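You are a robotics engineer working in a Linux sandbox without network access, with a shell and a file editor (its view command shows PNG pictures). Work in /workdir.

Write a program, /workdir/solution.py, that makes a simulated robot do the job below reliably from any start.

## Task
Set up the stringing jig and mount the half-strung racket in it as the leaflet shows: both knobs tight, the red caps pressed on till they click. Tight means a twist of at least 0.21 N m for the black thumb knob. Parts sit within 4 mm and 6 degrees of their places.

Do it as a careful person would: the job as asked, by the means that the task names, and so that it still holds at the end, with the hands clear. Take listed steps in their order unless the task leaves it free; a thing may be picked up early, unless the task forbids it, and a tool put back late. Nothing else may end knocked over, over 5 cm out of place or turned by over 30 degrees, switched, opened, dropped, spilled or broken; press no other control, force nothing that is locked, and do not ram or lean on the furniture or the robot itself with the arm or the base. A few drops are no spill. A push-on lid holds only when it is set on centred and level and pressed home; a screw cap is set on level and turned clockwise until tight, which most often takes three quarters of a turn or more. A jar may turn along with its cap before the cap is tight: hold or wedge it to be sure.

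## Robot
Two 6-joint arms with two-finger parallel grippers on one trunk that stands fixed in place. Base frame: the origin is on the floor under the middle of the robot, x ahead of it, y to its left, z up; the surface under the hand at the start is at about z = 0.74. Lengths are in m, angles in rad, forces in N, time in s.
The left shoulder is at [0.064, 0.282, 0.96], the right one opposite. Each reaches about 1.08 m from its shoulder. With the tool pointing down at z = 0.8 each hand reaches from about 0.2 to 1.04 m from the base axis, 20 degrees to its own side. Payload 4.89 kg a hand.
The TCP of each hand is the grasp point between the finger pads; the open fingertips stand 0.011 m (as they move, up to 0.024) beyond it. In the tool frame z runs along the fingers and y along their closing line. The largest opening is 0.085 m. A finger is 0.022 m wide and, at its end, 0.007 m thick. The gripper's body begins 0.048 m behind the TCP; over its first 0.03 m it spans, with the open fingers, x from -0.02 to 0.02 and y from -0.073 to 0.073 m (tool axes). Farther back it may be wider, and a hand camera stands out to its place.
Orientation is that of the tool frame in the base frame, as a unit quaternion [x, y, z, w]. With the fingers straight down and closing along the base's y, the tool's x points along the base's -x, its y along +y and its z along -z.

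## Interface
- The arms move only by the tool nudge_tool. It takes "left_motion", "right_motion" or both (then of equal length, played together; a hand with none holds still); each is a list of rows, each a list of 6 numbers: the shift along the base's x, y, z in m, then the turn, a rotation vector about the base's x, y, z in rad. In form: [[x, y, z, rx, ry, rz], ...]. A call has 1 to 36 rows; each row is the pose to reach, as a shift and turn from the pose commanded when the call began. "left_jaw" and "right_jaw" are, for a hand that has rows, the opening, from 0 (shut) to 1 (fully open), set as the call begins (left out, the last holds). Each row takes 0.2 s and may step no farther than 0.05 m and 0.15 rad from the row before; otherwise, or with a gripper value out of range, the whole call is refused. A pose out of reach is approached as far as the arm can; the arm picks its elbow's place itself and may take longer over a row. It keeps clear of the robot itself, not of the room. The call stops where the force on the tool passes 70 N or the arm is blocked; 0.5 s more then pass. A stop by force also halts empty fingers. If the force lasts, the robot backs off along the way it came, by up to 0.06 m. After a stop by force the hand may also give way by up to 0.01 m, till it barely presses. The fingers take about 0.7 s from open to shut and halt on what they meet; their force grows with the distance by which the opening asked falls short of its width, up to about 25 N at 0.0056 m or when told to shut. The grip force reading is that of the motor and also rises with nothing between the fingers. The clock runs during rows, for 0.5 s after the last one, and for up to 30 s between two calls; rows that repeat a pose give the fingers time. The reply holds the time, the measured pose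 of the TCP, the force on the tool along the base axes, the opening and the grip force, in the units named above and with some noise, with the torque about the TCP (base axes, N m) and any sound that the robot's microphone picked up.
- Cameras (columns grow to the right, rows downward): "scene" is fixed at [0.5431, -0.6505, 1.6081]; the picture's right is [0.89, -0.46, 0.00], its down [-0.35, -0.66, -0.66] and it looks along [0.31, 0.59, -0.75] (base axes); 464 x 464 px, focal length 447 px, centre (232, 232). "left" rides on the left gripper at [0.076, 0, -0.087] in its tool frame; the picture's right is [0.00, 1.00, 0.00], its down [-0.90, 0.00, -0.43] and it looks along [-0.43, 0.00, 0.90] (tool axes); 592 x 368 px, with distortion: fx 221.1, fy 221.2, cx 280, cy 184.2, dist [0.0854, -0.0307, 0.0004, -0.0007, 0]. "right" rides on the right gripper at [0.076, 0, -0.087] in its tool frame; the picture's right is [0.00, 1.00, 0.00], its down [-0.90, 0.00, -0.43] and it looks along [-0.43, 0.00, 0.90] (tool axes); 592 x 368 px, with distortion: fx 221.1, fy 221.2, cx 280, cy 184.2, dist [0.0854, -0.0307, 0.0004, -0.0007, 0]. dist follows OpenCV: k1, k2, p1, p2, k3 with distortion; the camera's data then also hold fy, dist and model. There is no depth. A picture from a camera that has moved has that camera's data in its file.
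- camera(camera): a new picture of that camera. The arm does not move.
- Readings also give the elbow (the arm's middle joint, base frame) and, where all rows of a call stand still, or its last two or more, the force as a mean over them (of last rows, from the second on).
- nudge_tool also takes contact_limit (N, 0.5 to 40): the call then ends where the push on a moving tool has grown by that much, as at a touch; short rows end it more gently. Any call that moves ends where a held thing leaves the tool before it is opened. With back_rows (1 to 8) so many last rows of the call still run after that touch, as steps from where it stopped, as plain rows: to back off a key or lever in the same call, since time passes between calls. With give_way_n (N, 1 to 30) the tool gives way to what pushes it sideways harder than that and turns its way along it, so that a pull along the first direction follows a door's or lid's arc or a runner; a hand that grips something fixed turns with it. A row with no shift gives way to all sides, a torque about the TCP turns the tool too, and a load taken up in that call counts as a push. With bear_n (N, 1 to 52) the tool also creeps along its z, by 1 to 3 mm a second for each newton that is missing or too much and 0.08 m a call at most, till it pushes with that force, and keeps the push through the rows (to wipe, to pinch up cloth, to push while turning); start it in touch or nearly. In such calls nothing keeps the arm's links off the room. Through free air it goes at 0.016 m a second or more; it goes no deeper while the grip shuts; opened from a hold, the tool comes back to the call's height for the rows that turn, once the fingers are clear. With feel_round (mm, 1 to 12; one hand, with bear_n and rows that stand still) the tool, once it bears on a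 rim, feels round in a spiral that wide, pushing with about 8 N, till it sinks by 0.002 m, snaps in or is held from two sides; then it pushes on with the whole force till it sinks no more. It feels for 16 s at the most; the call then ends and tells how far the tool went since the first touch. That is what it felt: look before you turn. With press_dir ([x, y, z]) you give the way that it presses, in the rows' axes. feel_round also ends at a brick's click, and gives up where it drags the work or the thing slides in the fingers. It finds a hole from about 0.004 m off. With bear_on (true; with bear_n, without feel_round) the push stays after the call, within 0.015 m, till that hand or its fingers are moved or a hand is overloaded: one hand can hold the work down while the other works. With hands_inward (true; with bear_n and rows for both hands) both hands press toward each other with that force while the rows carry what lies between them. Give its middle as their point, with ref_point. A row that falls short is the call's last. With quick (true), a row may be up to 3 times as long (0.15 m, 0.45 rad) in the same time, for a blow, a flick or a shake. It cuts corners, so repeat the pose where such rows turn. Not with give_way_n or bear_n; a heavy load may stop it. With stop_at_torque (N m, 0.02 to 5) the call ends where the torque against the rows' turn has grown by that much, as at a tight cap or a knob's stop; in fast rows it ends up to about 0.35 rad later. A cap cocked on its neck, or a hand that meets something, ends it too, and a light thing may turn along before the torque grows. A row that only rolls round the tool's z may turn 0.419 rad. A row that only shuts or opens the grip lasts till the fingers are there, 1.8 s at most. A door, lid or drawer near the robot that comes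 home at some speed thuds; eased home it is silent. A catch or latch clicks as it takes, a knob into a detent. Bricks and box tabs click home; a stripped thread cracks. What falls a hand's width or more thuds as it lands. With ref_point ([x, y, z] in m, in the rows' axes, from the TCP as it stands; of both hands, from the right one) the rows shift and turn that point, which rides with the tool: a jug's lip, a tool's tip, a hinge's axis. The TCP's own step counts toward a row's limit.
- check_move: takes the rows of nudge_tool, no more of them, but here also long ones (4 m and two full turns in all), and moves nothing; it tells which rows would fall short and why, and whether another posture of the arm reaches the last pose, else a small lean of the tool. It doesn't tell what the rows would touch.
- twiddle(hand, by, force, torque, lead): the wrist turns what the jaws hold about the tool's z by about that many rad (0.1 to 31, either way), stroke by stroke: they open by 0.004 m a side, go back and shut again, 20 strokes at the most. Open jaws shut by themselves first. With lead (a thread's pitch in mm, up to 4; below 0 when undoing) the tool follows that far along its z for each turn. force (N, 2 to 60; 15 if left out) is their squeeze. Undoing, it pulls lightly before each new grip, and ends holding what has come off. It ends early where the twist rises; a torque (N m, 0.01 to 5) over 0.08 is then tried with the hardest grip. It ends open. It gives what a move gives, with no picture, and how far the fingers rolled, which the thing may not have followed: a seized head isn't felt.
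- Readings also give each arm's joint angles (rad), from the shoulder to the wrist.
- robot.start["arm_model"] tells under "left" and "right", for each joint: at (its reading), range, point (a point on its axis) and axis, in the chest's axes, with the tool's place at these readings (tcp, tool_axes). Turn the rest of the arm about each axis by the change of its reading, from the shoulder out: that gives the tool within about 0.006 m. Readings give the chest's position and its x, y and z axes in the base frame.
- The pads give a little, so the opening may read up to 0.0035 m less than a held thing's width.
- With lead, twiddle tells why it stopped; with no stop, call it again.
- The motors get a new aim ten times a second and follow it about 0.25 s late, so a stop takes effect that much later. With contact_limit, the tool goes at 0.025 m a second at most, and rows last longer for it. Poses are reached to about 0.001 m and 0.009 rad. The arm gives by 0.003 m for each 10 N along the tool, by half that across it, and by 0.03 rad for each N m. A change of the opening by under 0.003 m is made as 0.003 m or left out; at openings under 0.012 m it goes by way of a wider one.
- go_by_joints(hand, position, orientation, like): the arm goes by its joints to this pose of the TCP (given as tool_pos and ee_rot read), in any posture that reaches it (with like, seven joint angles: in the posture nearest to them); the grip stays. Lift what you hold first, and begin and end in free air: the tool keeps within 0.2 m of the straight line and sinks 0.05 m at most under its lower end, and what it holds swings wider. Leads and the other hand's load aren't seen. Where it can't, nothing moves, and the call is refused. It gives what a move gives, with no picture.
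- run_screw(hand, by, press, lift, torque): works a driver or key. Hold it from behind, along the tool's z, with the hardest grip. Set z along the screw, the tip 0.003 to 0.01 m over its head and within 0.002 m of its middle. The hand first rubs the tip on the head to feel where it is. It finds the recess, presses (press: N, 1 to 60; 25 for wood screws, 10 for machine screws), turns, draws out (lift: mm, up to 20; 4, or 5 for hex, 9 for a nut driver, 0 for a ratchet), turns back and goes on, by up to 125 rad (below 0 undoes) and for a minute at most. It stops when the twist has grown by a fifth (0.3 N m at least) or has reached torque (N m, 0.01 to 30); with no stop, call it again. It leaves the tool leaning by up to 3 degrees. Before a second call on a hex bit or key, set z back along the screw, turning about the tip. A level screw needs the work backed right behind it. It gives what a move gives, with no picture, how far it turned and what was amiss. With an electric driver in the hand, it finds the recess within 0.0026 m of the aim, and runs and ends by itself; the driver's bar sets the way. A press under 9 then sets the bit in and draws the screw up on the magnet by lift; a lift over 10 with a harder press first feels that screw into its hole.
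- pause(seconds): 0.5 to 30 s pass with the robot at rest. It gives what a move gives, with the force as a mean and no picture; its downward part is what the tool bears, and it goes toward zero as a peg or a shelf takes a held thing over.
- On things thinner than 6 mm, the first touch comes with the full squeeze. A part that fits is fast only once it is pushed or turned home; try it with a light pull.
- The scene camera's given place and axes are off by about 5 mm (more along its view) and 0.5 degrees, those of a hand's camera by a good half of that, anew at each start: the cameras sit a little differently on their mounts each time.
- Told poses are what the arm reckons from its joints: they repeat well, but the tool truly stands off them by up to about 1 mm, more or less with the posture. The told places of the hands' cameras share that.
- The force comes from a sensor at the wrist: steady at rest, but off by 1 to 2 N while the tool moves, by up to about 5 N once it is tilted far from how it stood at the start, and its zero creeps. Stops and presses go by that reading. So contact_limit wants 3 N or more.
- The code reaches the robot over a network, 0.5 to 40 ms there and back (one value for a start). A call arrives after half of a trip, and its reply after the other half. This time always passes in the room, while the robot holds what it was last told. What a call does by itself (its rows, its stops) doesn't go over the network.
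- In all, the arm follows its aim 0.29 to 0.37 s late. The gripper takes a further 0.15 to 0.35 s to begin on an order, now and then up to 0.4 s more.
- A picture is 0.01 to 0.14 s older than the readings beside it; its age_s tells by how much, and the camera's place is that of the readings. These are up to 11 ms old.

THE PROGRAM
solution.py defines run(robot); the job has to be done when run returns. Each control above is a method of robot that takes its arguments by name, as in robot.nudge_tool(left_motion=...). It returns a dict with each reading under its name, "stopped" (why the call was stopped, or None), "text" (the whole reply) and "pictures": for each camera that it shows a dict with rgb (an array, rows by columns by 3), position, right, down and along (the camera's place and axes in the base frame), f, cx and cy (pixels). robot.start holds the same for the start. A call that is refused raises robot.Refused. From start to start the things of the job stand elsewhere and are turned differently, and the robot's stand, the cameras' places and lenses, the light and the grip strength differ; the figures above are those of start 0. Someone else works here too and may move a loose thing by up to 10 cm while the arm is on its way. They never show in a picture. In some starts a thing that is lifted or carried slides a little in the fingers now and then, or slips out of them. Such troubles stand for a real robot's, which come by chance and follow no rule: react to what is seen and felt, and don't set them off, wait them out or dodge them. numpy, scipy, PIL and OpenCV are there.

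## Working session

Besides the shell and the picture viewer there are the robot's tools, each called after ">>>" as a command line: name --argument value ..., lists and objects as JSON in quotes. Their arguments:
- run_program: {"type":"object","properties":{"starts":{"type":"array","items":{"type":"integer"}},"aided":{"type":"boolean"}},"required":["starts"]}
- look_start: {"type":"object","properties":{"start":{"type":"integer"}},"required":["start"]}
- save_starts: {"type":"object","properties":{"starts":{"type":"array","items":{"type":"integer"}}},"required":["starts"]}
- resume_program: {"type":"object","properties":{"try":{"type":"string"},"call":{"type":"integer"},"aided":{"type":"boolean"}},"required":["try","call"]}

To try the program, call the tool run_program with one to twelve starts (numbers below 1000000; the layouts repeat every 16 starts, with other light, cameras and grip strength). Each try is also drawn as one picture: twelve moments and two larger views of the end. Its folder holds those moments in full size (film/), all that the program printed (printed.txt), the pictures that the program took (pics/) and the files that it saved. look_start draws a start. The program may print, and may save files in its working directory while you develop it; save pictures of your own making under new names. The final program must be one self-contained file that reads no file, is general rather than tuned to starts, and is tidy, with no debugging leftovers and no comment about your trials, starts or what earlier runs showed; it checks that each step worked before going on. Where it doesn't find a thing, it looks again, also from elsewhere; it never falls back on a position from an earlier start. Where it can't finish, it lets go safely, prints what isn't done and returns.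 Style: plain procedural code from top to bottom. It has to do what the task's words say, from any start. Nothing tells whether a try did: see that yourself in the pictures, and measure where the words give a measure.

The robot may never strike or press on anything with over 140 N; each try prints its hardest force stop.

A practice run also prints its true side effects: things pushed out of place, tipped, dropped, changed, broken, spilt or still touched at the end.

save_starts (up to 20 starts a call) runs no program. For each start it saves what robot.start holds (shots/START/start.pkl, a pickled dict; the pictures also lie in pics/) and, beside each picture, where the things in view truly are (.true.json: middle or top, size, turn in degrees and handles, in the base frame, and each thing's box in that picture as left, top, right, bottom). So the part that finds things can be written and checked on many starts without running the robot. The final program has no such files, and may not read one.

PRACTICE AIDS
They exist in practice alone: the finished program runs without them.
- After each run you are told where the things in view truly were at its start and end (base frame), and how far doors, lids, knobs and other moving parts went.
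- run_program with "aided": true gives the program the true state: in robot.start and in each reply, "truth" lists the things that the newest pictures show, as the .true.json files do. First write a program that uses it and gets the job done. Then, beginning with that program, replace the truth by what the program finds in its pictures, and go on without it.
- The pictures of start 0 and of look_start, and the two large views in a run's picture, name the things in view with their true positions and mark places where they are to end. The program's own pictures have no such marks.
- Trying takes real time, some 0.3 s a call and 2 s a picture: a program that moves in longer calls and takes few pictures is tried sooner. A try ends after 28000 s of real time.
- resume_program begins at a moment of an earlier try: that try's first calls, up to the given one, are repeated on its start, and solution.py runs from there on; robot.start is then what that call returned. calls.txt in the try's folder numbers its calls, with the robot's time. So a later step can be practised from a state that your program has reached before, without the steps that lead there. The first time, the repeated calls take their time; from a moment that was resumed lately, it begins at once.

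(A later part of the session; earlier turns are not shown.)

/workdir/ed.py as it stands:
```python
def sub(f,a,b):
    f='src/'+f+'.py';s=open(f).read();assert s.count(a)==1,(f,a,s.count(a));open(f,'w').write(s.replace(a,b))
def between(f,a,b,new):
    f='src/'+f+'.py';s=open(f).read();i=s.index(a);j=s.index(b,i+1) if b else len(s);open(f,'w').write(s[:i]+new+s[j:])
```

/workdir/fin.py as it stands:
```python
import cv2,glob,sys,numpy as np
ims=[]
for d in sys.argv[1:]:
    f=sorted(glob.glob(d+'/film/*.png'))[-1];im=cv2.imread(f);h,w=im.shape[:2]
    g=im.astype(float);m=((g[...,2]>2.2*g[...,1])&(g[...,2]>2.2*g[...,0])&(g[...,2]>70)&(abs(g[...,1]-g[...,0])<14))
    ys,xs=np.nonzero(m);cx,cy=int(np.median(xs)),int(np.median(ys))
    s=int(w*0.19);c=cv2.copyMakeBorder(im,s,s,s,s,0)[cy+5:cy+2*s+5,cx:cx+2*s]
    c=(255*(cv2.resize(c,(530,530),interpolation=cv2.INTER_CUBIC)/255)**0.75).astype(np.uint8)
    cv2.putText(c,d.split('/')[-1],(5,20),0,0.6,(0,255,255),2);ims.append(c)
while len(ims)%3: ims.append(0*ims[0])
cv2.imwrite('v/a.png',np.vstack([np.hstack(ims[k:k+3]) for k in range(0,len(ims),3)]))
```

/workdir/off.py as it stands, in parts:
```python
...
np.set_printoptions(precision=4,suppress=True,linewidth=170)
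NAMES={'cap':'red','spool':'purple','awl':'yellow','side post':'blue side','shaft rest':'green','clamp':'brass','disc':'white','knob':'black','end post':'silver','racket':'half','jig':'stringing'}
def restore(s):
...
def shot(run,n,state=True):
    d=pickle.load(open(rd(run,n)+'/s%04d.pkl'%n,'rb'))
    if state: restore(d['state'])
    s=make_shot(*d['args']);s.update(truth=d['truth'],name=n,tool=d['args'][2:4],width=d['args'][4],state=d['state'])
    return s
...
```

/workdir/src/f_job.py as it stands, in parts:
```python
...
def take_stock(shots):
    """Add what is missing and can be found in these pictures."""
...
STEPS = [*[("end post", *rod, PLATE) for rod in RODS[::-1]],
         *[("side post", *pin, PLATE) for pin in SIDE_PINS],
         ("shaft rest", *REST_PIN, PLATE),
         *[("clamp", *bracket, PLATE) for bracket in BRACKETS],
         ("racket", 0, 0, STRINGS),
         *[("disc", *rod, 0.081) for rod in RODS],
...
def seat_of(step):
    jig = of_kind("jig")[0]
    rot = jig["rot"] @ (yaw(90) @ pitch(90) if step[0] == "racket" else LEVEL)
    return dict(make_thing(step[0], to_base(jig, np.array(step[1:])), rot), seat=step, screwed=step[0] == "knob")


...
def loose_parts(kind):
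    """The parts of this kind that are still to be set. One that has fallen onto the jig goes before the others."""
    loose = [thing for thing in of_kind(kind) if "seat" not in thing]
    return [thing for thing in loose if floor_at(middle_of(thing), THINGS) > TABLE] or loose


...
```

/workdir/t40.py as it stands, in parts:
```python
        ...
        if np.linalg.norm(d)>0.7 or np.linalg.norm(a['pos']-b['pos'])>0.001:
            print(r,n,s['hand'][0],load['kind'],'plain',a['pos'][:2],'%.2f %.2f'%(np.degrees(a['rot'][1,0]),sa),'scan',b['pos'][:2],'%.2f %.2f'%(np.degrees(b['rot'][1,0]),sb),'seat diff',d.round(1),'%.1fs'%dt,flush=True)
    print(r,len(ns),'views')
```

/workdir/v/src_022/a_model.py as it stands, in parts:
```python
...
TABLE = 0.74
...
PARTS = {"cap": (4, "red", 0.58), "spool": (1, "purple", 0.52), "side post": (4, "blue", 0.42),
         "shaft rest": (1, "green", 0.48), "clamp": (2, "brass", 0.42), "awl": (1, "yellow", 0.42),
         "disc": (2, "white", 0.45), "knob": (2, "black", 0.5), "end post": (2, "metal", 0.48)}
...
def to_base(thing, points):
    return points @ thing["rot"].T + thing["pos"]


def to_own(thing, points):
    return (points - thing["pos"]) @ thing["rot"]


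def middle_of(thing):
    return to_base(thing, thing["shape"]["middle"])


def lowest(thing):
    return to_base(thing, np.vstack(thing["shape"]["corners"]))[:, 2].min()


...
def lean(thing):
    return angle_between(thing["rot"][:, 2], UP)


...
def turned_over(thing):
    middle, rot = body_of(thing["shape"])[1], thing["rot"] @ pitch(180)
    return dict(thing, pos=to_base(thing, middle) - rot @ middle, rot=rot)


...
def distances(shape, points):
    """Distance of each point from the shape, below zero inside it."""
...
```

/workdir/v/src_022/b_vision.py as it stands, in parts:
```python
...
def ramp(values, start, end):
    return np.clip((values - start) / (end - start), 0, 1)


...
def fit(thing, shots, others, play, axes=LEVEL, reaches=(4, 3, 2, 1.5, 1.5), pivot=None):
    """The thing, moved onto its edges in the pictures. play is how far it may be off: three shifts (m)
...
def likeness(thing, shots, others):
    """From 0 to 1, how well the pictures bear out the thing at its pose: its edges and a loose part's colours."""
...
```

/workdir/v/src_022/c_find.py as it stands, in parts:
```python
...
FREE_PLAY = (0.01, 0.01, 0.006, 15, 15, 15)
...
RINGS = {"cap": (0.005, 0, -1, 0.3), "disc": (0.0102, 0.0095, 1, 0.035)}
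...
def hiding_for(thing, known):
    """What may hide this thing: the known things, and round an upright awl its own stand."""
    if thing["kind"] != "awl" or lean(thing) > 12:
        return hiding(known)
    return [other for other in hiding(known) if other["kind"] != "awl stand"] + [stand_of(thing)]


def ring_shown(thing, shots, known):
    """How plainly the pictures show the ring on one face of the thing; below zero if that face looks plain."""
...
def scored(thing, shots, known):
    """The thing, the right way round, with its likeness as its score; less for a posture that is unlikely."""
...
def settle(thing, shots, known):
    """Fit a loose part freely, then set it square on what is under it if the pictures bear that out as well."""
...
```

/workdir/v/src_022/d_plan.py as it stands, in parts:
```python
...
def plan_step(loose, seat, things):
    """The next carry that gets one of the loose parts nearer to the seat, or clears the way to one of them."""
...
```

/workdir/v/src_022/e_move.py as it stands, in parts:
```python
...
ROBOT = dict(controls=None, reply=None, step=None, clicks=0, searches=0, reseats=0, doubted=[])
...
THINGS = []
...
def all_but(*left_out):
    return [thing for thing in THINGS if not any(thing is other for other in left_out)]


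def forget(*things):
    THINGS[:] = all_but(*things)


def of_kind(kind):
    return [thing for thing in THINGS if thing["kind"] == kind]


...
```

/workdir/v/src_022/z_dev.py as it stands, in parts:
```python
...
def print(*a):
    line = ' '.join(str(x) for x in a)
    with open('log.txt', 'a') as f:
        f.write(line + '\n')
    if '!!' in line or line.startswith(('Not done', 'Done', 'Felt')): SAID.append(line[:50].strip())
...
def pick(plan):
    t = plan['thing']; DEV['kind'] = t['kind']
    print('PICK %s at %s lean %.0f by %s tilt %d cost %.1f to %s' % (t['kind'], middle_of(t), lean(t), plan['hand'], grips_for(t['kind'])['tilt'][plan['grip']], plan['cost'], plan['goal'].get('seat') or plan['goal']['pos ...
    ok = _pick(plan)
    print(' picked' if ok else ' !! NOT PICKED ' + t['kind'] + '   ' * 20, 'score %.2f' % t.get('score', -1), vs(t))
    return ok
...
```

View /workdir/v/a.png

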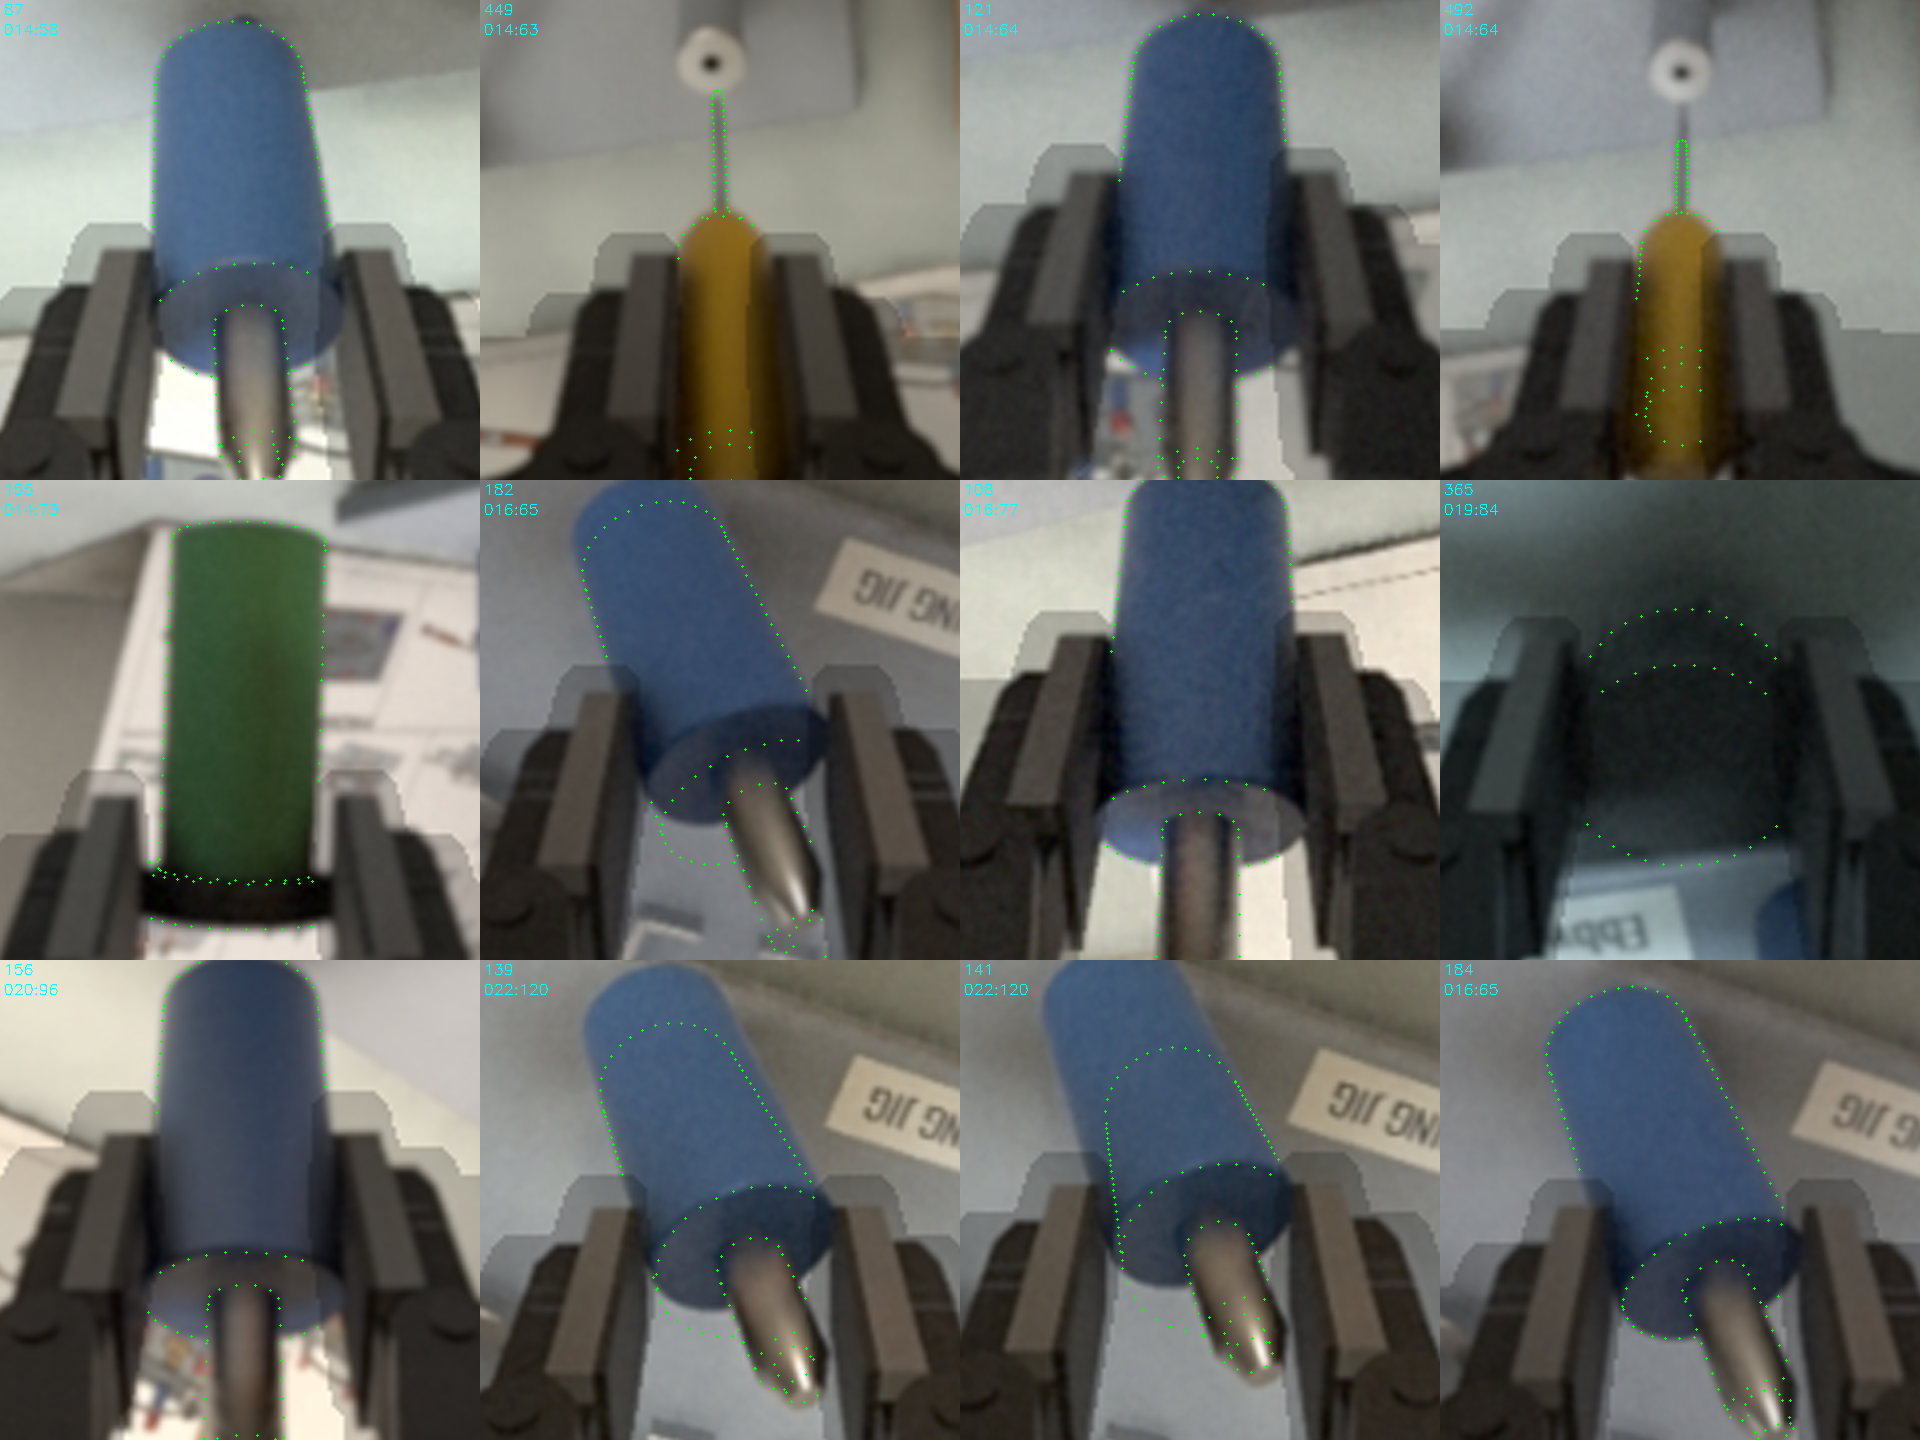

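```bash
cd /workdir && python - <<'E'
from ed import *
between('src/c_find.py','def scored(thing, shots, known):','def settle(','''def scored(thing, shots, known):
    """The thing, the right way round, with its likeness as its score; less for a posture that is unlikely."""
    def merit(guess):
        return ramp(lowest(guess), TABLE - 0.012, TABLE - 0.002) * likeness(guess, shots, hiding_for(guess, known))

    if thing["kind"] in RINGS:
        thing = max(thing, turned_over(thing), key=lambda guess: ring_shown(guess, shots, known))
    elif lean(thing) > 12 and merit(turned_over(thing)) > 1.1 * merit(thing):
        thing = turned_over(thing)
    odds = 0.7 if lean(thing) > 135 else 1
    if not thing["square"]:
        points = to_base(thing, thing["shape"]["points"])
        propped = any(distances(other["shape"], to_own(other, points)).min() < 0.006 for other in known)
        odds *= 0.92 if propped else 0.75
    return dict(thing, score=odds * merit(thing))


''')
E
diff src/c_find.py v/src_022/c_find.py
cat > t49.py <<'E'
from off import *
import re
for ns in ((149,151,153,155),(197,199,201,203)):
    ss=[shot('022:120',n) for n in ns]
    ROBOT['step']=STEPS[5]
    forget(*[t for t in THINGS if t.get('seat')==STEPS[5]])
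    b=list(THINGS);t0=time.time()
    take_stock(ss)
    for t in all_but(*b): print(ns,t['kind'],middle_of(t),lean(t),t['score'],time.time()-t0)
    p=plan_step(loose_parts('side post'),seat_of(STEPS[5]),THINGS); print(p['cost'],p.get('hand'),p['goal']['pos'],lean(p['goal']),p['thing']['pos'])
# false flips at picks
for f in sorted(glob.glob('runs/*/log.txt')):
    run=f.split('/')[1].replace('_start',':')
    if int(run[:3])<15: continue
    cur=None
    for l in open(f):
        m=re.match(r'PICK (.*?) at \[(.*?)\] lean (\d+)',l)
        if m: cur=(m[1],np.array(m[2].split(),float),int(m[3])); continue
        if l.startswith((' picked',' !! NOT PICKED')): cur=None
        m=re.match(r'\s+#(\d+) snap',l)
        if m and cur and cur[2]>12 and cur[0] in PARTS and cur[0] not in RINGS:
            try: s=shot(run,int(m[1]))
            except Exception: continue
            c=[t for t in of_kind(cur[0]) if np.linalg.norm(middle_of(t)-cur[1])<0.02]
            if not c: continue
            t=c[0];k=all_but(t)
            t=fit(t,[s],hiding_for(t,k),FREE_PLAY)
            a,b=(likeness(x,[s],hiding_for(x,k)) for x in (t,turned_over(t)))
            print(run,m[1],cur[0],cur[2],'%.2f %.2f'%(a,b),'FLIP' if b>1.1*a else '')
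E
python t49.py 2>&1 | awk '{printf "%s | ", $0; if (NR%3==0) print ""}'
```

```text
(149, 151, 153, 155) side post [ 0.7191 -0.0526  0.7596] 113.1697846696873 0.5235961157414016 12.095598936080933 | 5.7122255568659925 right [ 0.7757 -0.2561  0.7617] 89.99999999999999 [ 0.753  -0.0401  0.7751] | (197, 199, 201, 203) side post [ 0.7575 -0.0322  0.7982] 27.056228039906916 0.4996253148952855 11.566436529159546 | 
0.4312982455333264 right [ 0.7643 -0.0362  0.756 ] 0.0 [ 0.7411 -0.0395  0.7632] | 016:65 80 end post 81 0.54 0.42  | 016:65 82 end post 81 0.47 0.32  | 
016:65 84 end post 81 0.49 0.36  | 016:65 202 side post 83 0.59 0.55  | 016:65 204 side post 83 0.59 0.55  | 
016:65 206 side post 83 0.65 0.59  | 016:65 720 spool 16 0.65 0.65  | 016:65 722 spool 16 0.73 0.72  | 
016:65 724 spool 16 0.70 0.69  | 016:66 566 awl 90 0.52 0.38  | 016:66 568 awl 90 0.43 0.37  | 
016:66 582 awl 90 0.46 0.29  | 016:66 584 awl 90 0.49 0.28  | 016:67 60 end post 13 0.58 0.54  | 
016:67 62 end post 13 0.57 0.47  | 016:67 64 end post 13 0.55 0.39  | 016:67 237 clamp 17 0.33 0.32  | 
016:67 239 clamp 17 0.26 0.33 FLIP | 016:67 241 clamp 17 0.33 0.29  | 016:72 239 clamp 18 0.41 0.50 FLIP | 
016:72 241 clamp 18 0.33 0.46 FLIP | 016:72 243 clamp 18 0.32 0.29  | 016:72 979 spool 21 0.65 0.65  | 
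016:72 981 spool 21 0.65 0.65  | 016:72 983 spool 21 0.66 0.66  | 016:77 43 end post 16 0.61 0.55  | 
016:77 45 end post 16 0.60 0.45  | 016:77 47 end post 16 0.62 0.45  | 016:77 1240 spool 90 0.57 0.57  | 
016:77 1242 spool 90 0.62 0.62  | 017:19 79 awl 90 0.48 0.33  | 017:19 81 awl 90 0.50 0.31  | 
017:49 71 knob 90 0.49 0.40  | 017:49 73 knob 90 0.59 0.36  | 018:18 88 clamp 97 0.56 0.20  | 
018:18 90 clamp 97 0.34 0.04  | 018:18 92 clamp 97 0.52 0.20  | 018:18 106 clamp 97 0.52 0.29  | 
018:18 108 clamp 97 0.56 0.32  | 018:49 68 knob 33 0.43 0.24  | 018:49 70 knob 33 0.46 0.24  | 
018:49 72 knob 33 0.47 0.23  | 018:49 86 knob 90 0.19 0.21 FLIP | 018:49 96 knob 90 0.38 0.30  | 
018:49 98 knob 90 0.45 0.35  | 018:49 120 knob 180 0.49 0.35  | 018:49 122 knob 180 0.37 0.26  | 
018:49 136 knob 90 0.39 0.22  | 018:49 138 knob 90 0.47 0.23  | 018:49 141 knob 90 0.48 0.27  | 
018:49 143 knob 90 0.56 0.29  | 019:84 116 side post 90 0.57 0.52  | 019:84 118 side post 90 0.62 0.55  | 
019:84 150 side post 90 0.63 0.52  | 019:84 152 side post 90 0.59 0.48  | 019:87 163 shaft rest 87 0.67 0.48  | 
019:87 165 shaft rest 87 0.68 0.45  | 019:87 181 clamp 15 0.48 0.48  | 019:87 183 clamp 15 0.52 0.51  | 
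019:87 185 clamp 15 0.51 0.31  | 019:87 327 knob 32 0.35 0.17  | 019:87 329 knob 32 0.30 0.17  | 
019:87 331 knob 32 0.37 0.17  | 019:87 450 knob 90 0.53 0.41  | 019:87 452 knob 90 0.46 0.37  | 
019:87 467 knob 90 0.58 0.33  | 019:87 469 knob 90 0.51 0.32  | 019:91 127 side post 90 0.60 0.49  | 
019:91 129 side post 90 0.60 0.43  | 019:91 197 side post 90 0.63 0.59  | 019:91 199 side post 90 0.54 0.50  | 
019:91 251 clamp 15 0.54 0.61 FLIP | 019:91 253 clamp 15 0.49 0.41  | 019:91 255 clamp 15 0.51 0.35  | 
019:92 328 knob 90 0.50 0.40  | 019:92 330 knob 90 0.40 0.30  | 019:92 345 knob 90 0.54 0.29  | 
019:92 347 knob 90 0.53 0.30  | 019:93 43 end post 16 0.66 0.59  | 019:93 45 end post 16 0.58 0.46  | 
019:93 47 end post 16 0.52 0.30  | 020:102 150 shaft rest 87 0.61 0.43  | 020:102 152 shaft rest 87 0.61 0.45  | 
020:102 431 awl 90 0.50 0.30  | 020:102 433 awl 90 0.51 0.31  | 020:96 92 end post 90 0.48 0.31  | 
020:96 94 end post 90 0.55 0.33  | 020:96 110 end post 90 0.12 0.12  | 020:96 112 end post 90 0.58 0.47  | 
020:96 183 side post 90 0.57 0.48  | 020:96 185 side post 90 0.55 0.53  | 020:96 187 side post 90 0.60 0.52  | 
020:97 427 spool 16 0.68 0.68  | 020:97 429 spool 16 0.69 0.68  | 020:97 431 spool 16 0.59 0.59  | 
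020:99 226 clamp 17 0.35 0.42 FLIP | 020:99 228 clamp 17 0.26 0.33 FLIP | 020:99 230 clamp 17 0.34 0.32  | 
021:99 315 clamp 96 0.46 0.19  | 021:99 317 clamp 96 0.45 0.10  | 021:99 319 clamp 96 0.48 0.27  | 
021:99 334 clamp 97 0.42 0.02  | 021:99 336 clamp 97 0.31 0.05  | 022:105 166 shaft rest 87 0.60 0.42  | 
022:105 168 shaft rest 87 0.58 0.42  | 022:106 171 side post 90 0.67 0.54  | 022:106 173 side post 90 0.70 0.55  | 
022:106 375 knob 90 0.47 0.41  | 022:106 377 knob 90 0.42 0.31  | 022:106 392 knob 90 0.50 0.27  | 
022:106 394 knob 90 0.49 0.30  | 022:106 410 knob 180 0.50 0.38  | 022:106 412 knob 180 0.47 0.35  | 
022:106 427 knob 90 0.47 0.44  | 022:106 429 knob 90 0.59 0.29  | 022:110 133 side post 90 0.66 0.53  | 
022:110 135 side post 90 0.62 0.53  | 022:110 312 knob 90 0.49 0.38  | 022:110 314 knob 90 0.42 0.32  | 
022:110 329 knob 90 0.49 0.27  | 022:110 331 knob 90 0.46 0.30  | 022:111 302 knob 90 0.52 0.38  | 
022:111 304 knob 90 0.50 0.39  | 022:114 181 shaft rest 87 0.68 0.40  | 022:114 183 shaft rest 87 0.72 0.34  | 
022:120 157 side post 113 0.49 0.55 FLIP | 022:120 159 side post 113 0.53 0.68 FLIP | 022:120 161 side post 113 0.48 0.61 FLIP | 
022:120 176 side post 90 0.48 0.64 FLIP | 022:120 178 side post 90 0.48 0.66 FLIP | 022:120 205 side post 27 0.40 0.64 FLIP | 
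022:120 207 side post 27 0.44 0.66 FLIP | 022:120 209 side post 27 0.42 0.63 FLIP | 022:120 235 side post 27 0.41 0.62 FLIP | 
022:120 237 side post 27 0.43 0.60 FLIP | 022:120 239 side post 27 0.44 0.63 FLIP | 022:120 265 side post 27 0.41 0.62 FLIP | 
022:120 267 side post 27 0.44 0.64 FLIP | 022:120 269 side post 27 0.44 0.65 FLIP | 022:120 328 side post 90 0.56 0.53  | 
022:120 330 side post 90 0.61 0.50  | 022:120 346 side post 90 0.55 0.52  | 022:120 348 side post 90 0.58 0.51  | 
022:120 412 clamp 18 0.40 0.52 FLIP | 022:120 414 clamp 18 0.35 0.46 FLIP | 022:120 416 clamp 18 0.38 0.32  | Traceback (most recent call last):
  File "<stdin>", line 2, in <module>
  File "/workdir/ed.py", line 4, in between
    f='src/'+f+'.py';s=open(f).read();i=s.index(a);j=s.index(b,i+1) if b else len(s);open(f,'w').write(s[:i]+new+s[j:])
                       ~~~~^^^
FileNotFoundError: [Errno 2] No such file or directory: 'src/src/c_find.py.py'
```

```bash
cd /workdir && python - <<'E'
from ed import *
between('c_find','def scored(thing, shots, known):','def settle(','''def scored(thing, shots, known):
    """The thing, the right way round, with its likeness as its score; less for a posture that is unlikely."""
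    def merit(guess):
        return ramp(lowest(guess), TABLE - 0.012, TABLE - 0.002) * likeness(guess, shots, hiding_for(guess, known))

    if thing["kind"] in RINGS:
        thing = max(thing, turned_over(thing), key=lambda guess: ring_shown(guess, shots, known))
    elif thing["kind"].endswith("post") and lean(thing) > 12 and merit(turned_over(thing)) > 1.08 * merit(thing):
        thing = turned_over(thing)
    odds = 0.7 if lean(thing) > 135 else 1
    if not thing["square"]:
        points = to_base(thing, thing["shape"]["points"])
        propped = any(distances(other["shape"], to_own(other, points)).min() < 0.006 for other in known)
        odds *= 0.92 if propped else 0.75
    return dict(thing, score=odds * merit(thing))


''')
E
diff src/c_find.py v/src_022/c_find.py
sed -i '/^# false flips/,$d' t49.py; python t49.py; cat build.py
```

```text
213,215d212
<     def merit(guess):
<         return ramp(lowest(guess), TABLE - 0.012, TABLE - 0.002) * likeness(guess, shots, hiding_for(guess, known))
< 
218,220c215
<     elif thing["kind"].endswith("post") and lean(thing) > 12 and merit(turned_over(thing)) > 1.08 * merit(thing):
<         thing = turned_over(thing)
<     odds = 0.7 if lean(thing) > 135 else 1
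---
>     odds = (0.7 if lean(thing) > 135 else 1) * ramp(lowest(thing), TABLE - 0.012, TABLE - 0.002)
225c220
<     return dict(thing, score=odds * merit(thing))
---
>     return dict(thing, score=odds * likeness(thing, shots, hiding_for(thing, known)))
(149, 151, 153, 155) side post [ 0.7395 -0.0451  0.7689] 66.83021533031271 0.5922501209639308 13.61369013786316
1.8855482079273171 left [ 0.7661 -0.0349  0.756 ] 0.0 [ 0.7055 -0.0575  0.7534]
(197, 199, 201, 203) side post [ 0.7476 -0.0366  0.7771] 152.94377196009307 0.5059400151181881 14.021272659301758
6.232350206874909 right [ 0.7757 -0.2561  0.7617] 89.99999999999999 [ 0.764  -0.0293  0.8122]
import sys,pickle,zlib,base64
# usage: build.py final | build.py dev [until] [checkpoint.pkl]
s=''.join(open('src/%s.py'%n).read() for n in('a_model','b_vision','c_find','d_plan','e_move','f_job'))
if sys.argv[1]=='dev':
    until=int(sys.argv[2]) if len(sys.argv)>2 else 99
    res=None
    if len(sys.argv)>3:
        d=pickle.load(open(sys.argv[3],'rb'));d=d.get('state',d);print('resume at call',d['calls'])
        res=base64.b64encode(zlib.compress(pickle.dumps(d))).decode()
    s+=open('src/z_dev.py').read()+'\nUNTIL=%d\nRESUME=%r\n'%(until,res)
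open('solution.py','w').write(s);compile(s,'solution.py','exec');print(len(s.splitlines()),'lines')
```

```bash
cd /workdir && cp -r src v/src_023 && python build.py final && awk 'length>120' solution.py | wc -l && grep -n "open(\|pickle\|truth\|DEV\|print(" solution.py; grep -n "#" solution.py | cut -c1-170; python - <<'E'
import ast,re
s=open('/workdir/solution.py').read()
t=ast.parse(s)
names=[n.name for n in t.body if isinstance(n,ast.FunctionDef)]+[x.id for n in t.body if isinstance(n,ast.Assign) for x in n.targets if isinstance(x,ast.Name)]
print('unused:',[n for n in names if len(re.findall(r'\b'+n+r'\b',s))<2], 'dups',[n for n in set(names) if names.count(n)>1])
E
```

```text
1931 lines
0
1929:    print("Not done: " + ", ".join(undone) if undone else "Done: every part is in its place.")
1931:        print("Felt to be in place, but not confirmed by sight: " + ", ".join(unseen))
15:# ---------------------------------------------------------------- shapes
159:# For each kind of loose part: how many there are, the colour to look for, and the score of a fit beyond doubt.
247:# ---------------------------------------------------------------- pictures
249:# Hue range (degrees, of log red/green against log blue/green) and range of saturation.
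255:# How each hand camera really sits on its mount: a shift and a turn, in the camera's axes.
257:# The tint that each hand camera gives to the bare table.
564:# ---------------------------------------------------------------- finding things
573:# The ring that tells a part's two faces apart: its radius and height, which way it faces, and its least contrast.
873:# ---------------------------------------------------------------- planning grips
890:# For each kind: the width gripped, and three heights above its foot: where the fingertips pass its axis in
891:# a deep and in a shallow grip from above, and where the middle of the pads lies in a grip from the side.
1238:# ---------------------------------------------------------------- moving and looking
1242:# What each hand holds, as a thing in the frame of its tool.
1244:# Everything known on the table.
1440:# ---------------------------------------------------------------- keeping track of the table
1442:# Points to look at, from the middle of the jig, each with the turn of the camera.
1585:# ---------------------------------------------------------------- taking a part
1662:# ---------------------------------------------------------------- setting a part in its place
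1664:# The leaflet's steps: each part's kind and where its foot belongs on the jig.
1675:# How far each kind goes down from its first touch with its pin, rod or bracket, and how much of that is not free.
1871:# ---------------------------------------------------------------- the job
unused: ['run'] dups []
```

>>> run_program --starts '[131,132,133,135,140,141]'

```text
start 131: the program ran to its end; ended at 1340 s after 471 calls; force stops 0; side effects: none; picture: runs/023_start131/film.png
truly, at the start (base frame, m): stringing jig base middle [0.858, -0.01, 0.793], turned -90.0 degrees; silver end post middle [0.768, -0.215, 0.78], turned -90.0 degrees; white clamp disc middle [0.958, 0.529, 0.754], turned -90.0 degrees; silver end post middle [0.846, -0.348, 0.772], turned -42.0 degrees; white clamp disc middle [0.93, 0.434, 0.754], turned 29.0 degrees; blue side post middle [0.712, -0.185, 0.787], turned 174.0 degrees; blue side post middle [0.708, -0.262, 0.787], turned -90.0 degrees; blue side post middle [0.631, -0.274, 0.787], turned 157.0 degrees; blue side post middle [0.708, -0.34, 0.787], turned -89.0 degrees; brass string clamp middle [0.651, -0.22, 0.777], turned -90.0 degrees; brass string clamp middle [0.612, -0.336, 0.774], turned -177.0 degrees; green shaft rest middle [0.781, -0.354, 0.776], turned 17.0 degrees; purple string spool middle [0.873, 0.305, 0.761], turned -90.0 degrees; yellow setting awl middle [0.955, 0.305, 0.801], turned -90.0 degrees; half-strung racket middle [0.685, 0.19, 0.751], turned -7.0 degrees; black thumb knob middle [0.986, 0.368, 0.76], turned -122.0 degrees
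truly, at the end (base frame, m): stringing jig base middle [0.858, -0.01, 0.793], turned -90.0 degrees; silver end post middle [0.858, 0.147, 0.788], turned -60.0 degrees; white clamp disc middle [0.858, 0.147, 0.827], turned -71.0 degrees; silver end post middle [0.858, -0.075, 0.788], turned -33.0 degrees; white clamp disc middle [0.858, -0.075, 0.827], turned -72.0 degrees; blue side post middle [0.95, 0.111, 0.795], turned -176.0 degrees; blue side post middle [0.949, -0.035, 0.795], turned -50.0 degrees; blue side post middle [0.767, -0.035, 0.795], turned 147.0 degrees; blue side post middle [0.766, 0.111, 0.795], turned -59.0 degrees; brass string clamp middle [0.836, 0.071, 0.785], turned -90.0 degrees; brass string clamp middle [0.88, 0.001, 0.785], turned -90.0 degrees; green shaft rest middle [0.858, -0.249, 0.784], turned 27.0 degrees; purple string spool middle [0.797, 0.208, 0.769], turned -120.0 degrees; yellow setting awl middle [0.92, 0.208, 0.809], turned -101.0 degrees; half-strung racket middle [0.859, -0.171, 0.816], turned 0.0 degrees; black thumb knob middle [0.858, 0.147, 0.845], turned -179.0 degrees
Done: every part is in its place.

start 132: the program ran to its end; ended at 1551 s after 521 calls; force stops 0; side effects: none; picture: runs/023_start132/film.png
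truly, at the start (base frame, m): stringing jig base middle [0.858, 0.04, 0.793], turned -90.0 degrees; silver end post middle [0.764, -0.162, 0.78], turned -89.0 degrees; white clamp disc middle [0.982, 0.616, 0.752], turned 70.0 degrees; silver end post middle [0.762, -0.253, 0.78], turned -167.0 degrees; white clamp disc middle [0.995, 0.504, 0.752], turned 28.0 degrees; blue side post middle [0.704, -0.153, 0.787], turned -89.0 degrees; blue side post middle [0.705, -0.209, 0.787], turned -89.0 degrees; blue side post middle [0.741, -0.392, 0.754], turned 6.0 degrees; blue side post middle [0.842, -0.313, 0.754], turned 97.0 degrees; brass string clamp middle [0.631, -0.175, 0.777], turned -35.0 degrees; brass string clamp middle [0.648, -0.248, 0.777], turned -89.0 degrees; green shaft rest middle [0.82, -0.29, 0.768], turned -102.0 degrees; purple string spool middle [0.873, 0.355, 0.761], turned -90.0 degrees; yellow setting awl middle [0.955, 0.355, 0.801], turned -90.0 degrees; half-strung racket middle [0.685, 0.24, 0.751], turned -7.0 degrees; black thumb knob middle [0.955, 0.427, 0.76], turned 180.0 degrees
truly, at the end (base frame, m): stringing jig base middle [0.858, 0.04, 0.793], turned -90.0 degrees; silver end post middle [0.858, 0.197, 0.788], turned -57.0 degrees; white clamp disc middle [0.858, 0.197, 0.827], turned 90.0 degrees; silver end post middle [0.858, -0.025, 0.788], turned -146.0 degrees; white clamp disc middle [0.858, -0.025, 0.827], turned -80.0 degrees; blue side post middle [0.95, 0.161, 0.795], turned -39.0 degrees; blue side post middle [0.949, 0.015, 0.795], turned -99.0 degrees; blue side post middle [0.766, 0.161, 0.795], turned 115.0 degrees; blue side post middle [0.767, 0.016, 0.795], turned 98.0 degrees; brass string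 clamp middle [0.836, 0.121, 0.785], turned -90.0 degrees; brass string clamp middle [0.88, 0.051, 0.785], turned -90.0 degrees; green shaft rest middle [0.858, -0.199, 0.784], turned -91.0 degrees; purple string spool middle [0.796, 0.259, 0.769], turned -120.0 degrees; yellow setting awl middle [0.921, 0.257, 0.809], turned -90.0 degrees; half-strung racket middle [0.859, -0.12, 0.816], turned 0.0 degrees; black thumb knob middle [0.858, 0.197, 0.845], turned 98.0 degrees
Done: every part is in its place.

start 133: the program ran to its end; ended at 1335 s after 473 calls; force stops 0; side effects: none; picture: runs/023_start133/film.png
truly, at the start (base frame, m): stringing jig base middle [0.858, 0.039, 0.793], turned -90.0 degrees; silver end post middle [0.76, -0.173, 0.78], turned -86.0 degrees; white clamp disc middle [1.073, 0.548, 0.746], turned 123.0 degrees; silver end post middle [0.842, -0.325, 0.772], turned 147.0 degrees; white clamp disc middle [0.954, 0.488, 0.754], turned 87.0 degrees; blue side post middle [0.684, -0.153, 0.787], turned 45.0 degrees; blue side post middle [0.703, -0.224, 0.787], turned -86.0 degrees; blue side post middle [0.707, -0.28, 0.787], turned -86.0 degrees; blue side post middle [0.679, -0.331, 0.787], turned 102.0 degrees; brass string clamp middle [0.623, -0.201, 0.777], turned 170.0 degrees; brass string clamp middle [0.649, -0.265, 0.777], turned -86.0 degrees; green shaft rest middle [0.77, -0.323, 0.776], turned -86.0 degrees; purple string spool middle [0.873, 0.355, 0.761], turned -90.0 degrees; yellow setting awl middle [0.955, 0.355, 0.801], turned -90.0 degrees; half-strung racket middle [0.685, 0.24, 0.751], turned -7.0 degrees; black thumb knob middle [0.955, 0.427, 0.76], turned 180.0 degrees
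truly, at the end (base frame, m): stringing jig base middle [0.858, 0.039, 0.793], turned -90.0 degrees; silver end post middle [0.858, 0.196, 0.788], turned -56.0 degrees; white clamp disc middle [0.858, 0.197, 0.827], turned -167.0 degrees; silver end post middle [0.857, -0.026, 0.788], turned 166.0 degrees; white clamp disc middle [0.858, -0.025, 0.827], turned -74.0 degrees; blue side post middle [0.951, 0.161, 0.795], turned 75.0 degrees; blue side post middle [0.949, 0.015, 0.795], turned -17.0 degrees; blue side post middle [0.767, 0.015, 0.795], turned -67.0 degrees; blue side post middle [0.766, 0.161, 0.795], turned 82.0 degrees; brass string clamp middle [0.835, 0.121, 0.785], turned -90.0 degrees; brass string clamp middle [0.879, 0.051, 0.785], turned -90.0 degrees; green shaft rest middle [0.858, -0.2, 0.784], turned -76.0 degrees; purple string spool middle [0.796, 0.258, 0.769], turned -130.0 degrees; yellow setting awl middle [0.92, 0.256, 0.809], turned -89.0 degrees; half-strung racket middle [0.858, -0.123, 0.816], turned 0.0 degrees; black thumb knob middle [0.858, 0.197, 0.845], turned 100.0 degrees
Done: every part is in its place.

start 135: the program ran to its end; ended at 1432 s after 494 calls; force stops 0; side effects: none; picture: runs/023_start135/film.png
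truly, at the start (base frame, m): stringing jig base middle [0.858, -0.011, 0.793], turned -90.0 degrees; silver end post middle [0.768, -0.215, 0.78], turned -90.0 degrees; white clamp disc middle [0.958, 0.529, 0.754], turned -90.0 degrees; silver end post middle [0.876, -0.364, 0.772], turned 153.0 degrees; white clamp disc middle [0.918, 0.452, 0.754], turned -55.0 degrees; blue side post middle [0.708, -0.206, 0.787], turned -90.0 degrees; blue side post middle [0.708, -0.262, 0.787], turned -90.0 degrees; blue side post middle [0.708, -0.318, 0.787], turned -90.0 degrees; blue side post middle [0.721, -0.378, 0.787], turned 147.0 degrees; brass string clamp middle [0.617, -0.242, 0.775], turned -45.0 degrees; brass string clamp middle [0.629, -0.324, 0.777], turned 160.0 degrees; green shaft rest middle [0.819, -0.44, 0.753], turned -101.0 degrees; purple string spool middle [0.873, 0.305, 0.761], turned -90.0 degrees; yellow setting awl middle [0.955, 0.305, 0.801], turned -90.0 degrees; half-strung racket middle [0.685, 0.19, 0.751], turned -7.0 degrees; black thumb knob middle [1.021, 0.462, 0.756], turned -92.0 degrees
truly, at the end (base frame, m): stringing jig base middle [0.858, -0.011, 0.793], turned -90.0 degrees; silver end post middle [0.858, 0.147, 0.788], turned -59.0 degrees; white clamp disc middle [0.858, 0.147, 0.827], turned -60.0 degrees; silver end post middle [0.858, -0.075, 0.788], turned 173.0 degrees; white clamp disc middle [0.857, -0.075, 0.827], turned 165.0 degrees; blue side post middle [0.951, 0.111, 0.795], turned -60.0 degrees; blue side post middle [0.949, -0.036, 0.795], turned -10.0 degrees; blue side post middle [0.766, 0.111, 0.795], turned -30.0 degrees; blue side post middle [0.767, -0.035, 0.795], turned 177.0 degrees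; brass string clamp middle [0.836, 0.071, 0.785], turned -91.0 degrees; brass string clamp middle [0.88, 0.001, 0.785], turned 90.0 degrees; green shaft rest middle [0.858, -0.249, 0.784], turned 19.0 degrees; purple string spool middle [0.796, 0.208, 0.769], turned -130.0 degrees; yellow setting awl middle [0.921, 0.207, 0.809], turned -91.0 degrees; half-strung racket middle [0.858, -0.172, 0.816], turned 0.0 degrees; black thumb knob middle [0.858, 0.147, 0.845], turned -145.0 degrees
Done: every part is in its place.

start 140: the program ran to its end; ended at 1450 s after 521 calls; force stops 0; side effects: none; picture: runs/023_start140/film.png
truly, at the start (base frame, m): stringing jig base middle [0.858, 0.039, 0.793], turned -90.0 degrees; silver end post middle [0.767, -0.163, 0.78], turned -93.0 degrees; white clamp disc middle [0.958, 0.579, 0.754], turned -90.0 degrees; silver end post middle [0.855, -0.264, 0.772], turned -157.0 degrees; white clamp disc middle [0.995, 0.521, 0.752], turned 1.0 degrees; blue side post middle [0.689, -0.199, 0.787], turned 80.0 degrees; blue side post middle [0.702, -0.254, 0.787], turned 75.0 degrees; blue side post middle [0.786, -0.334, 0.787], turned -36.0 degrees; blue side post middle [0.698, -0.318, 0.787], turned -93.0 degrees; brass string clamp middle [0.65, -0.161, 0.777], turned -93.0 degrees; brass string clamp middle [0.634, -0.242, 0.777], turned -62.0 degrees; green shaft rest middle [0.877, -0.326, 0.768], turned 149.0 degrees; purple string spool middle [0.873, 0.355, 0.761], turned -90.0 degrees; yellow setting awl middle [0.955, 0.355, 0.801], turned -90.0 degrees; half-strung racket middle [0.685, 0.24, 0.751], turned -7.0 degrees; black thumb knob middle [1.014, 0.421, 0.756], turned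 97.0 degrees
truly, at the end (base frame, m): stringing jig base middle [0.858, 0.039, 0.793], turned -90.0 degrees; silver end post middle [0.858, 0.196, 0.788], turned -19.0 degrees; white clamp disc middle [0.858, -0.026, 0.827], turned 109.0 degrees; silver end post middle [0.858, -0.025, 0.788], turned -127.0 degrees; white clamp disc middle [0.858, 0.197, 0.827], turned 71.0 degrees; blue side post middle [0.95, 0.161, 0.795], turned 130.0 degrees; blue side post middle [0.949, 0.015, 0.795], turned 94.0 degrees; blue side post middle [0.767, 0.015, 0.796], turned -16.0 degrees; blue side post middle [0.765, 0.161, 0.795], turned -63.0 degrees; brass string clamp middle [0.836, 0.12, 0.785], turned -90.0 degrees; brass string clamp middle [0.88, 0.05, 0.785], turned -90.0 degrees; green shaft rest middle [0.858, -0.2, 0.784], turned 159.0 degrees; purple string spool middle [0.796, 0.257, 0.769], turned -130.0 degrees; yellow setting awl middle [0.92, 0.257, 0.809], turned -90.0 degrees; half-strung racket middle [0.858, -0.122, 0.816], turned 0.0 degrees; black thumb knob middle [0.858, 0.197, 0.845], turned 96.0 degrees
Done: every part is in its place.

start 141: the program ran to its end; ended at 1294 s after 442 calls; force stops 0; side effects: none; picture: runs/023_start141/film.png
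truly, at the start (base frame, m): stringing jig base middle [0.858, 0.089, 0.793], turned -90.0 degrees; silver end post middle [0.826, -0.28, 0.777], turned 162.0 degrees; white clamp disc middle [1.0, 0.651, 0.751], turned -179.0 degrees; silver end post middle [0.877, -0.204, 0.772], turned 94.0 degrees; white clamp disc middle [0.958, 0.553, 0.754], turned -90.0 degrees; blue side post middle [0.721, -0.091, 0.787], turned 132.0 degrees; blue side post middle [0.718, -0.165, 0.787], turned -90.0 degrees; blue side post middle [0.718, -0.221, 0.787], turned -90.0 degrees; blue side post middle [0.694, -0.266, 0.787], turned 116.0 degrees; brass string clamp middle [0.661, -0.122, 0.777], turned -90.0 degrees; brass string clamp middle [0.668, -0.195, 0.777], turned -116.0 degrees; green shaft rest middle [0.821, -0.217, 0.768], turned -172.0 degrees; purple string spool middle [0.873, 0.405, 0.761], turned -90.0 degrees; yellow setting awl middle [0.955, 0.405, 0.801], turned -90.0 degrees; half-strung racket middle [0.685, 0.29, 0.751], turned -7.0 degrees; black thumb knob middle [0.985, 0.497, 0.76], turned 170.0 degrees
truly, at the end (base frame, m): stringing jig base middle [0.856, 0.088, 0.793], turned -90.0 degrees; silver end post middle [0.856, 0.246, 0.788], turned 176.0 degrees; white clamp disc middle [0.855, 0.246, 0.827], turned -130.0 degrees; silver end post middle [0.857, 0.024, 0.788], turned 103.0 degrees; white clamp disc middle [0.857, 0.023, 0.827], turned -180.0 degrees; blue side post middle [0.948, 0.21, 0.795], turned 143.0 degrees; blue side post middle [0.948, 0.065, 0.795], turned -50.0 degrees; blue side post middle [0.765, 0.063, 0.795], turned -79.0 degrees; blue side post middle [0.763, 0.209, 0.795], turned 127.0 degrees; brass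 string clamp middle [0.834, 0.169, 0.785], turned -90.0 degrees; brass string clamp middle [0.878, 0.1, 0.785], turned -89.0 degrees; green shaft rest middle [0.858, -0.15, 0.784], turned -171.0 degrees; purple string spool middle [0.793, 0.307, 0.769], turned -129.0 degrees; yellow setting awl middle [0.918, 0.307, 0.809], turned -100.0 degrees; half-strung racket middle [0.858, -0.073, 0.816], turned 0.0 degrees; black thumb knob middle [0.855, 0.246, 0.845], turned 138.0 degrees
Done: every part is in its place.
```

```bash
cd /workdir && cp solution.py v/solution_023.py && python fin.py runs/023_start*; ls runs/023_start131 | head -20; head -c 1500 runs/023_start131/calls.txt; echo; for d in runs/023_start*; do echo $d twiddle $(grep -c twiddle $d/calls.txt) bear $(grep -c bear_n $d/calls.txt) ; done
```

```text
calls.txt
film
film.png
pics
printed.txt
solution.py
1 0.1 s camera
2 0.2 s camera
3 8.0 s nudge_tool
4 11.5 s nudge_tool
5 11.5 s camera
6 15.0 s nudge_tool
7 15.0 s camera
8 19.1 s nudge_tool
9 19.1 s camera
10 30.4 s nudge_tool
11 30.4 s camera
12 32.8 s nudge_tool
13 32.8 s camera
14 35.0 s nudge_tool
15 35.0 s camera
16 37.1 s nudge_tool
17 37.1 s camera
18 39.5 s nudge_tool
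19 39.5 s camera
20 41.5 s nudge_tool
21 41.5 s camera
22 45.0 s nudge_tool
23 49.0 s nudge_tool
24 49.0 s camera
25 52.5 s nudge_tool
26 52.5 s camera
27 56.5 s nudge_tool
28 56.5 s camera
29 72.7 s nudge_tool
30 72.7 s camera
31 75.3 s nudge_tool
32 75.3 s camera
33 77.7 s nudge_tool
34 77.7 s camera
35 80.6 s nudge_tool
36 80.6 s camera
37 82.8 s nudge_tool
38 82.8 s camera
39 85.0 s nudge_tool
40 85.0 s camera
41 118.8 s nudge_tool
42 119.1 s camera
43 121.3 s nudge_tool
44 121.3 s camera
45 123.2 s nudge_tool
46 125.9 s nudge_tool
47 127.7 s nudge_tool
48 134.8 s nudge_tool
49 134.8 s camera
50 137.1 s nudge_tool
51 137.1 s camera
52 139.5 s nudge_tool
53 142.1 s nudge_tool
54 149.0 s nudge_tool
55 151.2 s nudge_tool
56 153.1 s nudge_tool
57 153.1 s camera
58 154.9 s nudge_tool
59 158.4 s nudge_tool
60 161.7 s nudge_tool
61 161.9 s camera
62 163.9 s nudge_tool
63 163.9 s camera
64 165.7 s nudge_tool
65 168.4 s nudge_tool
66 170.2 s nudge_tool
67 176.3 s nudge_tool
68 176.3 s camera
69 178.7 s nudge_tool
70 178.7 s camera
71 181.0 s nudge_tool
72 183.6 s nudge_tool
73 190.3 s nudge_tool
74 192.1 s nudge_tool
75 194.0 s nudge_tool
76 194.0 s camera

runs/023_start131 twiddle 6 bear 0
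runs/023_start132 twiddle 6 bear 0
runs/023_start133 twiddle 6 bear 0
runs/023_start135 twiddle 6 bear 0
runs/023_start140 twiddle 6 bear 0
runs/023_start141 twiddle 6 bear 0
```

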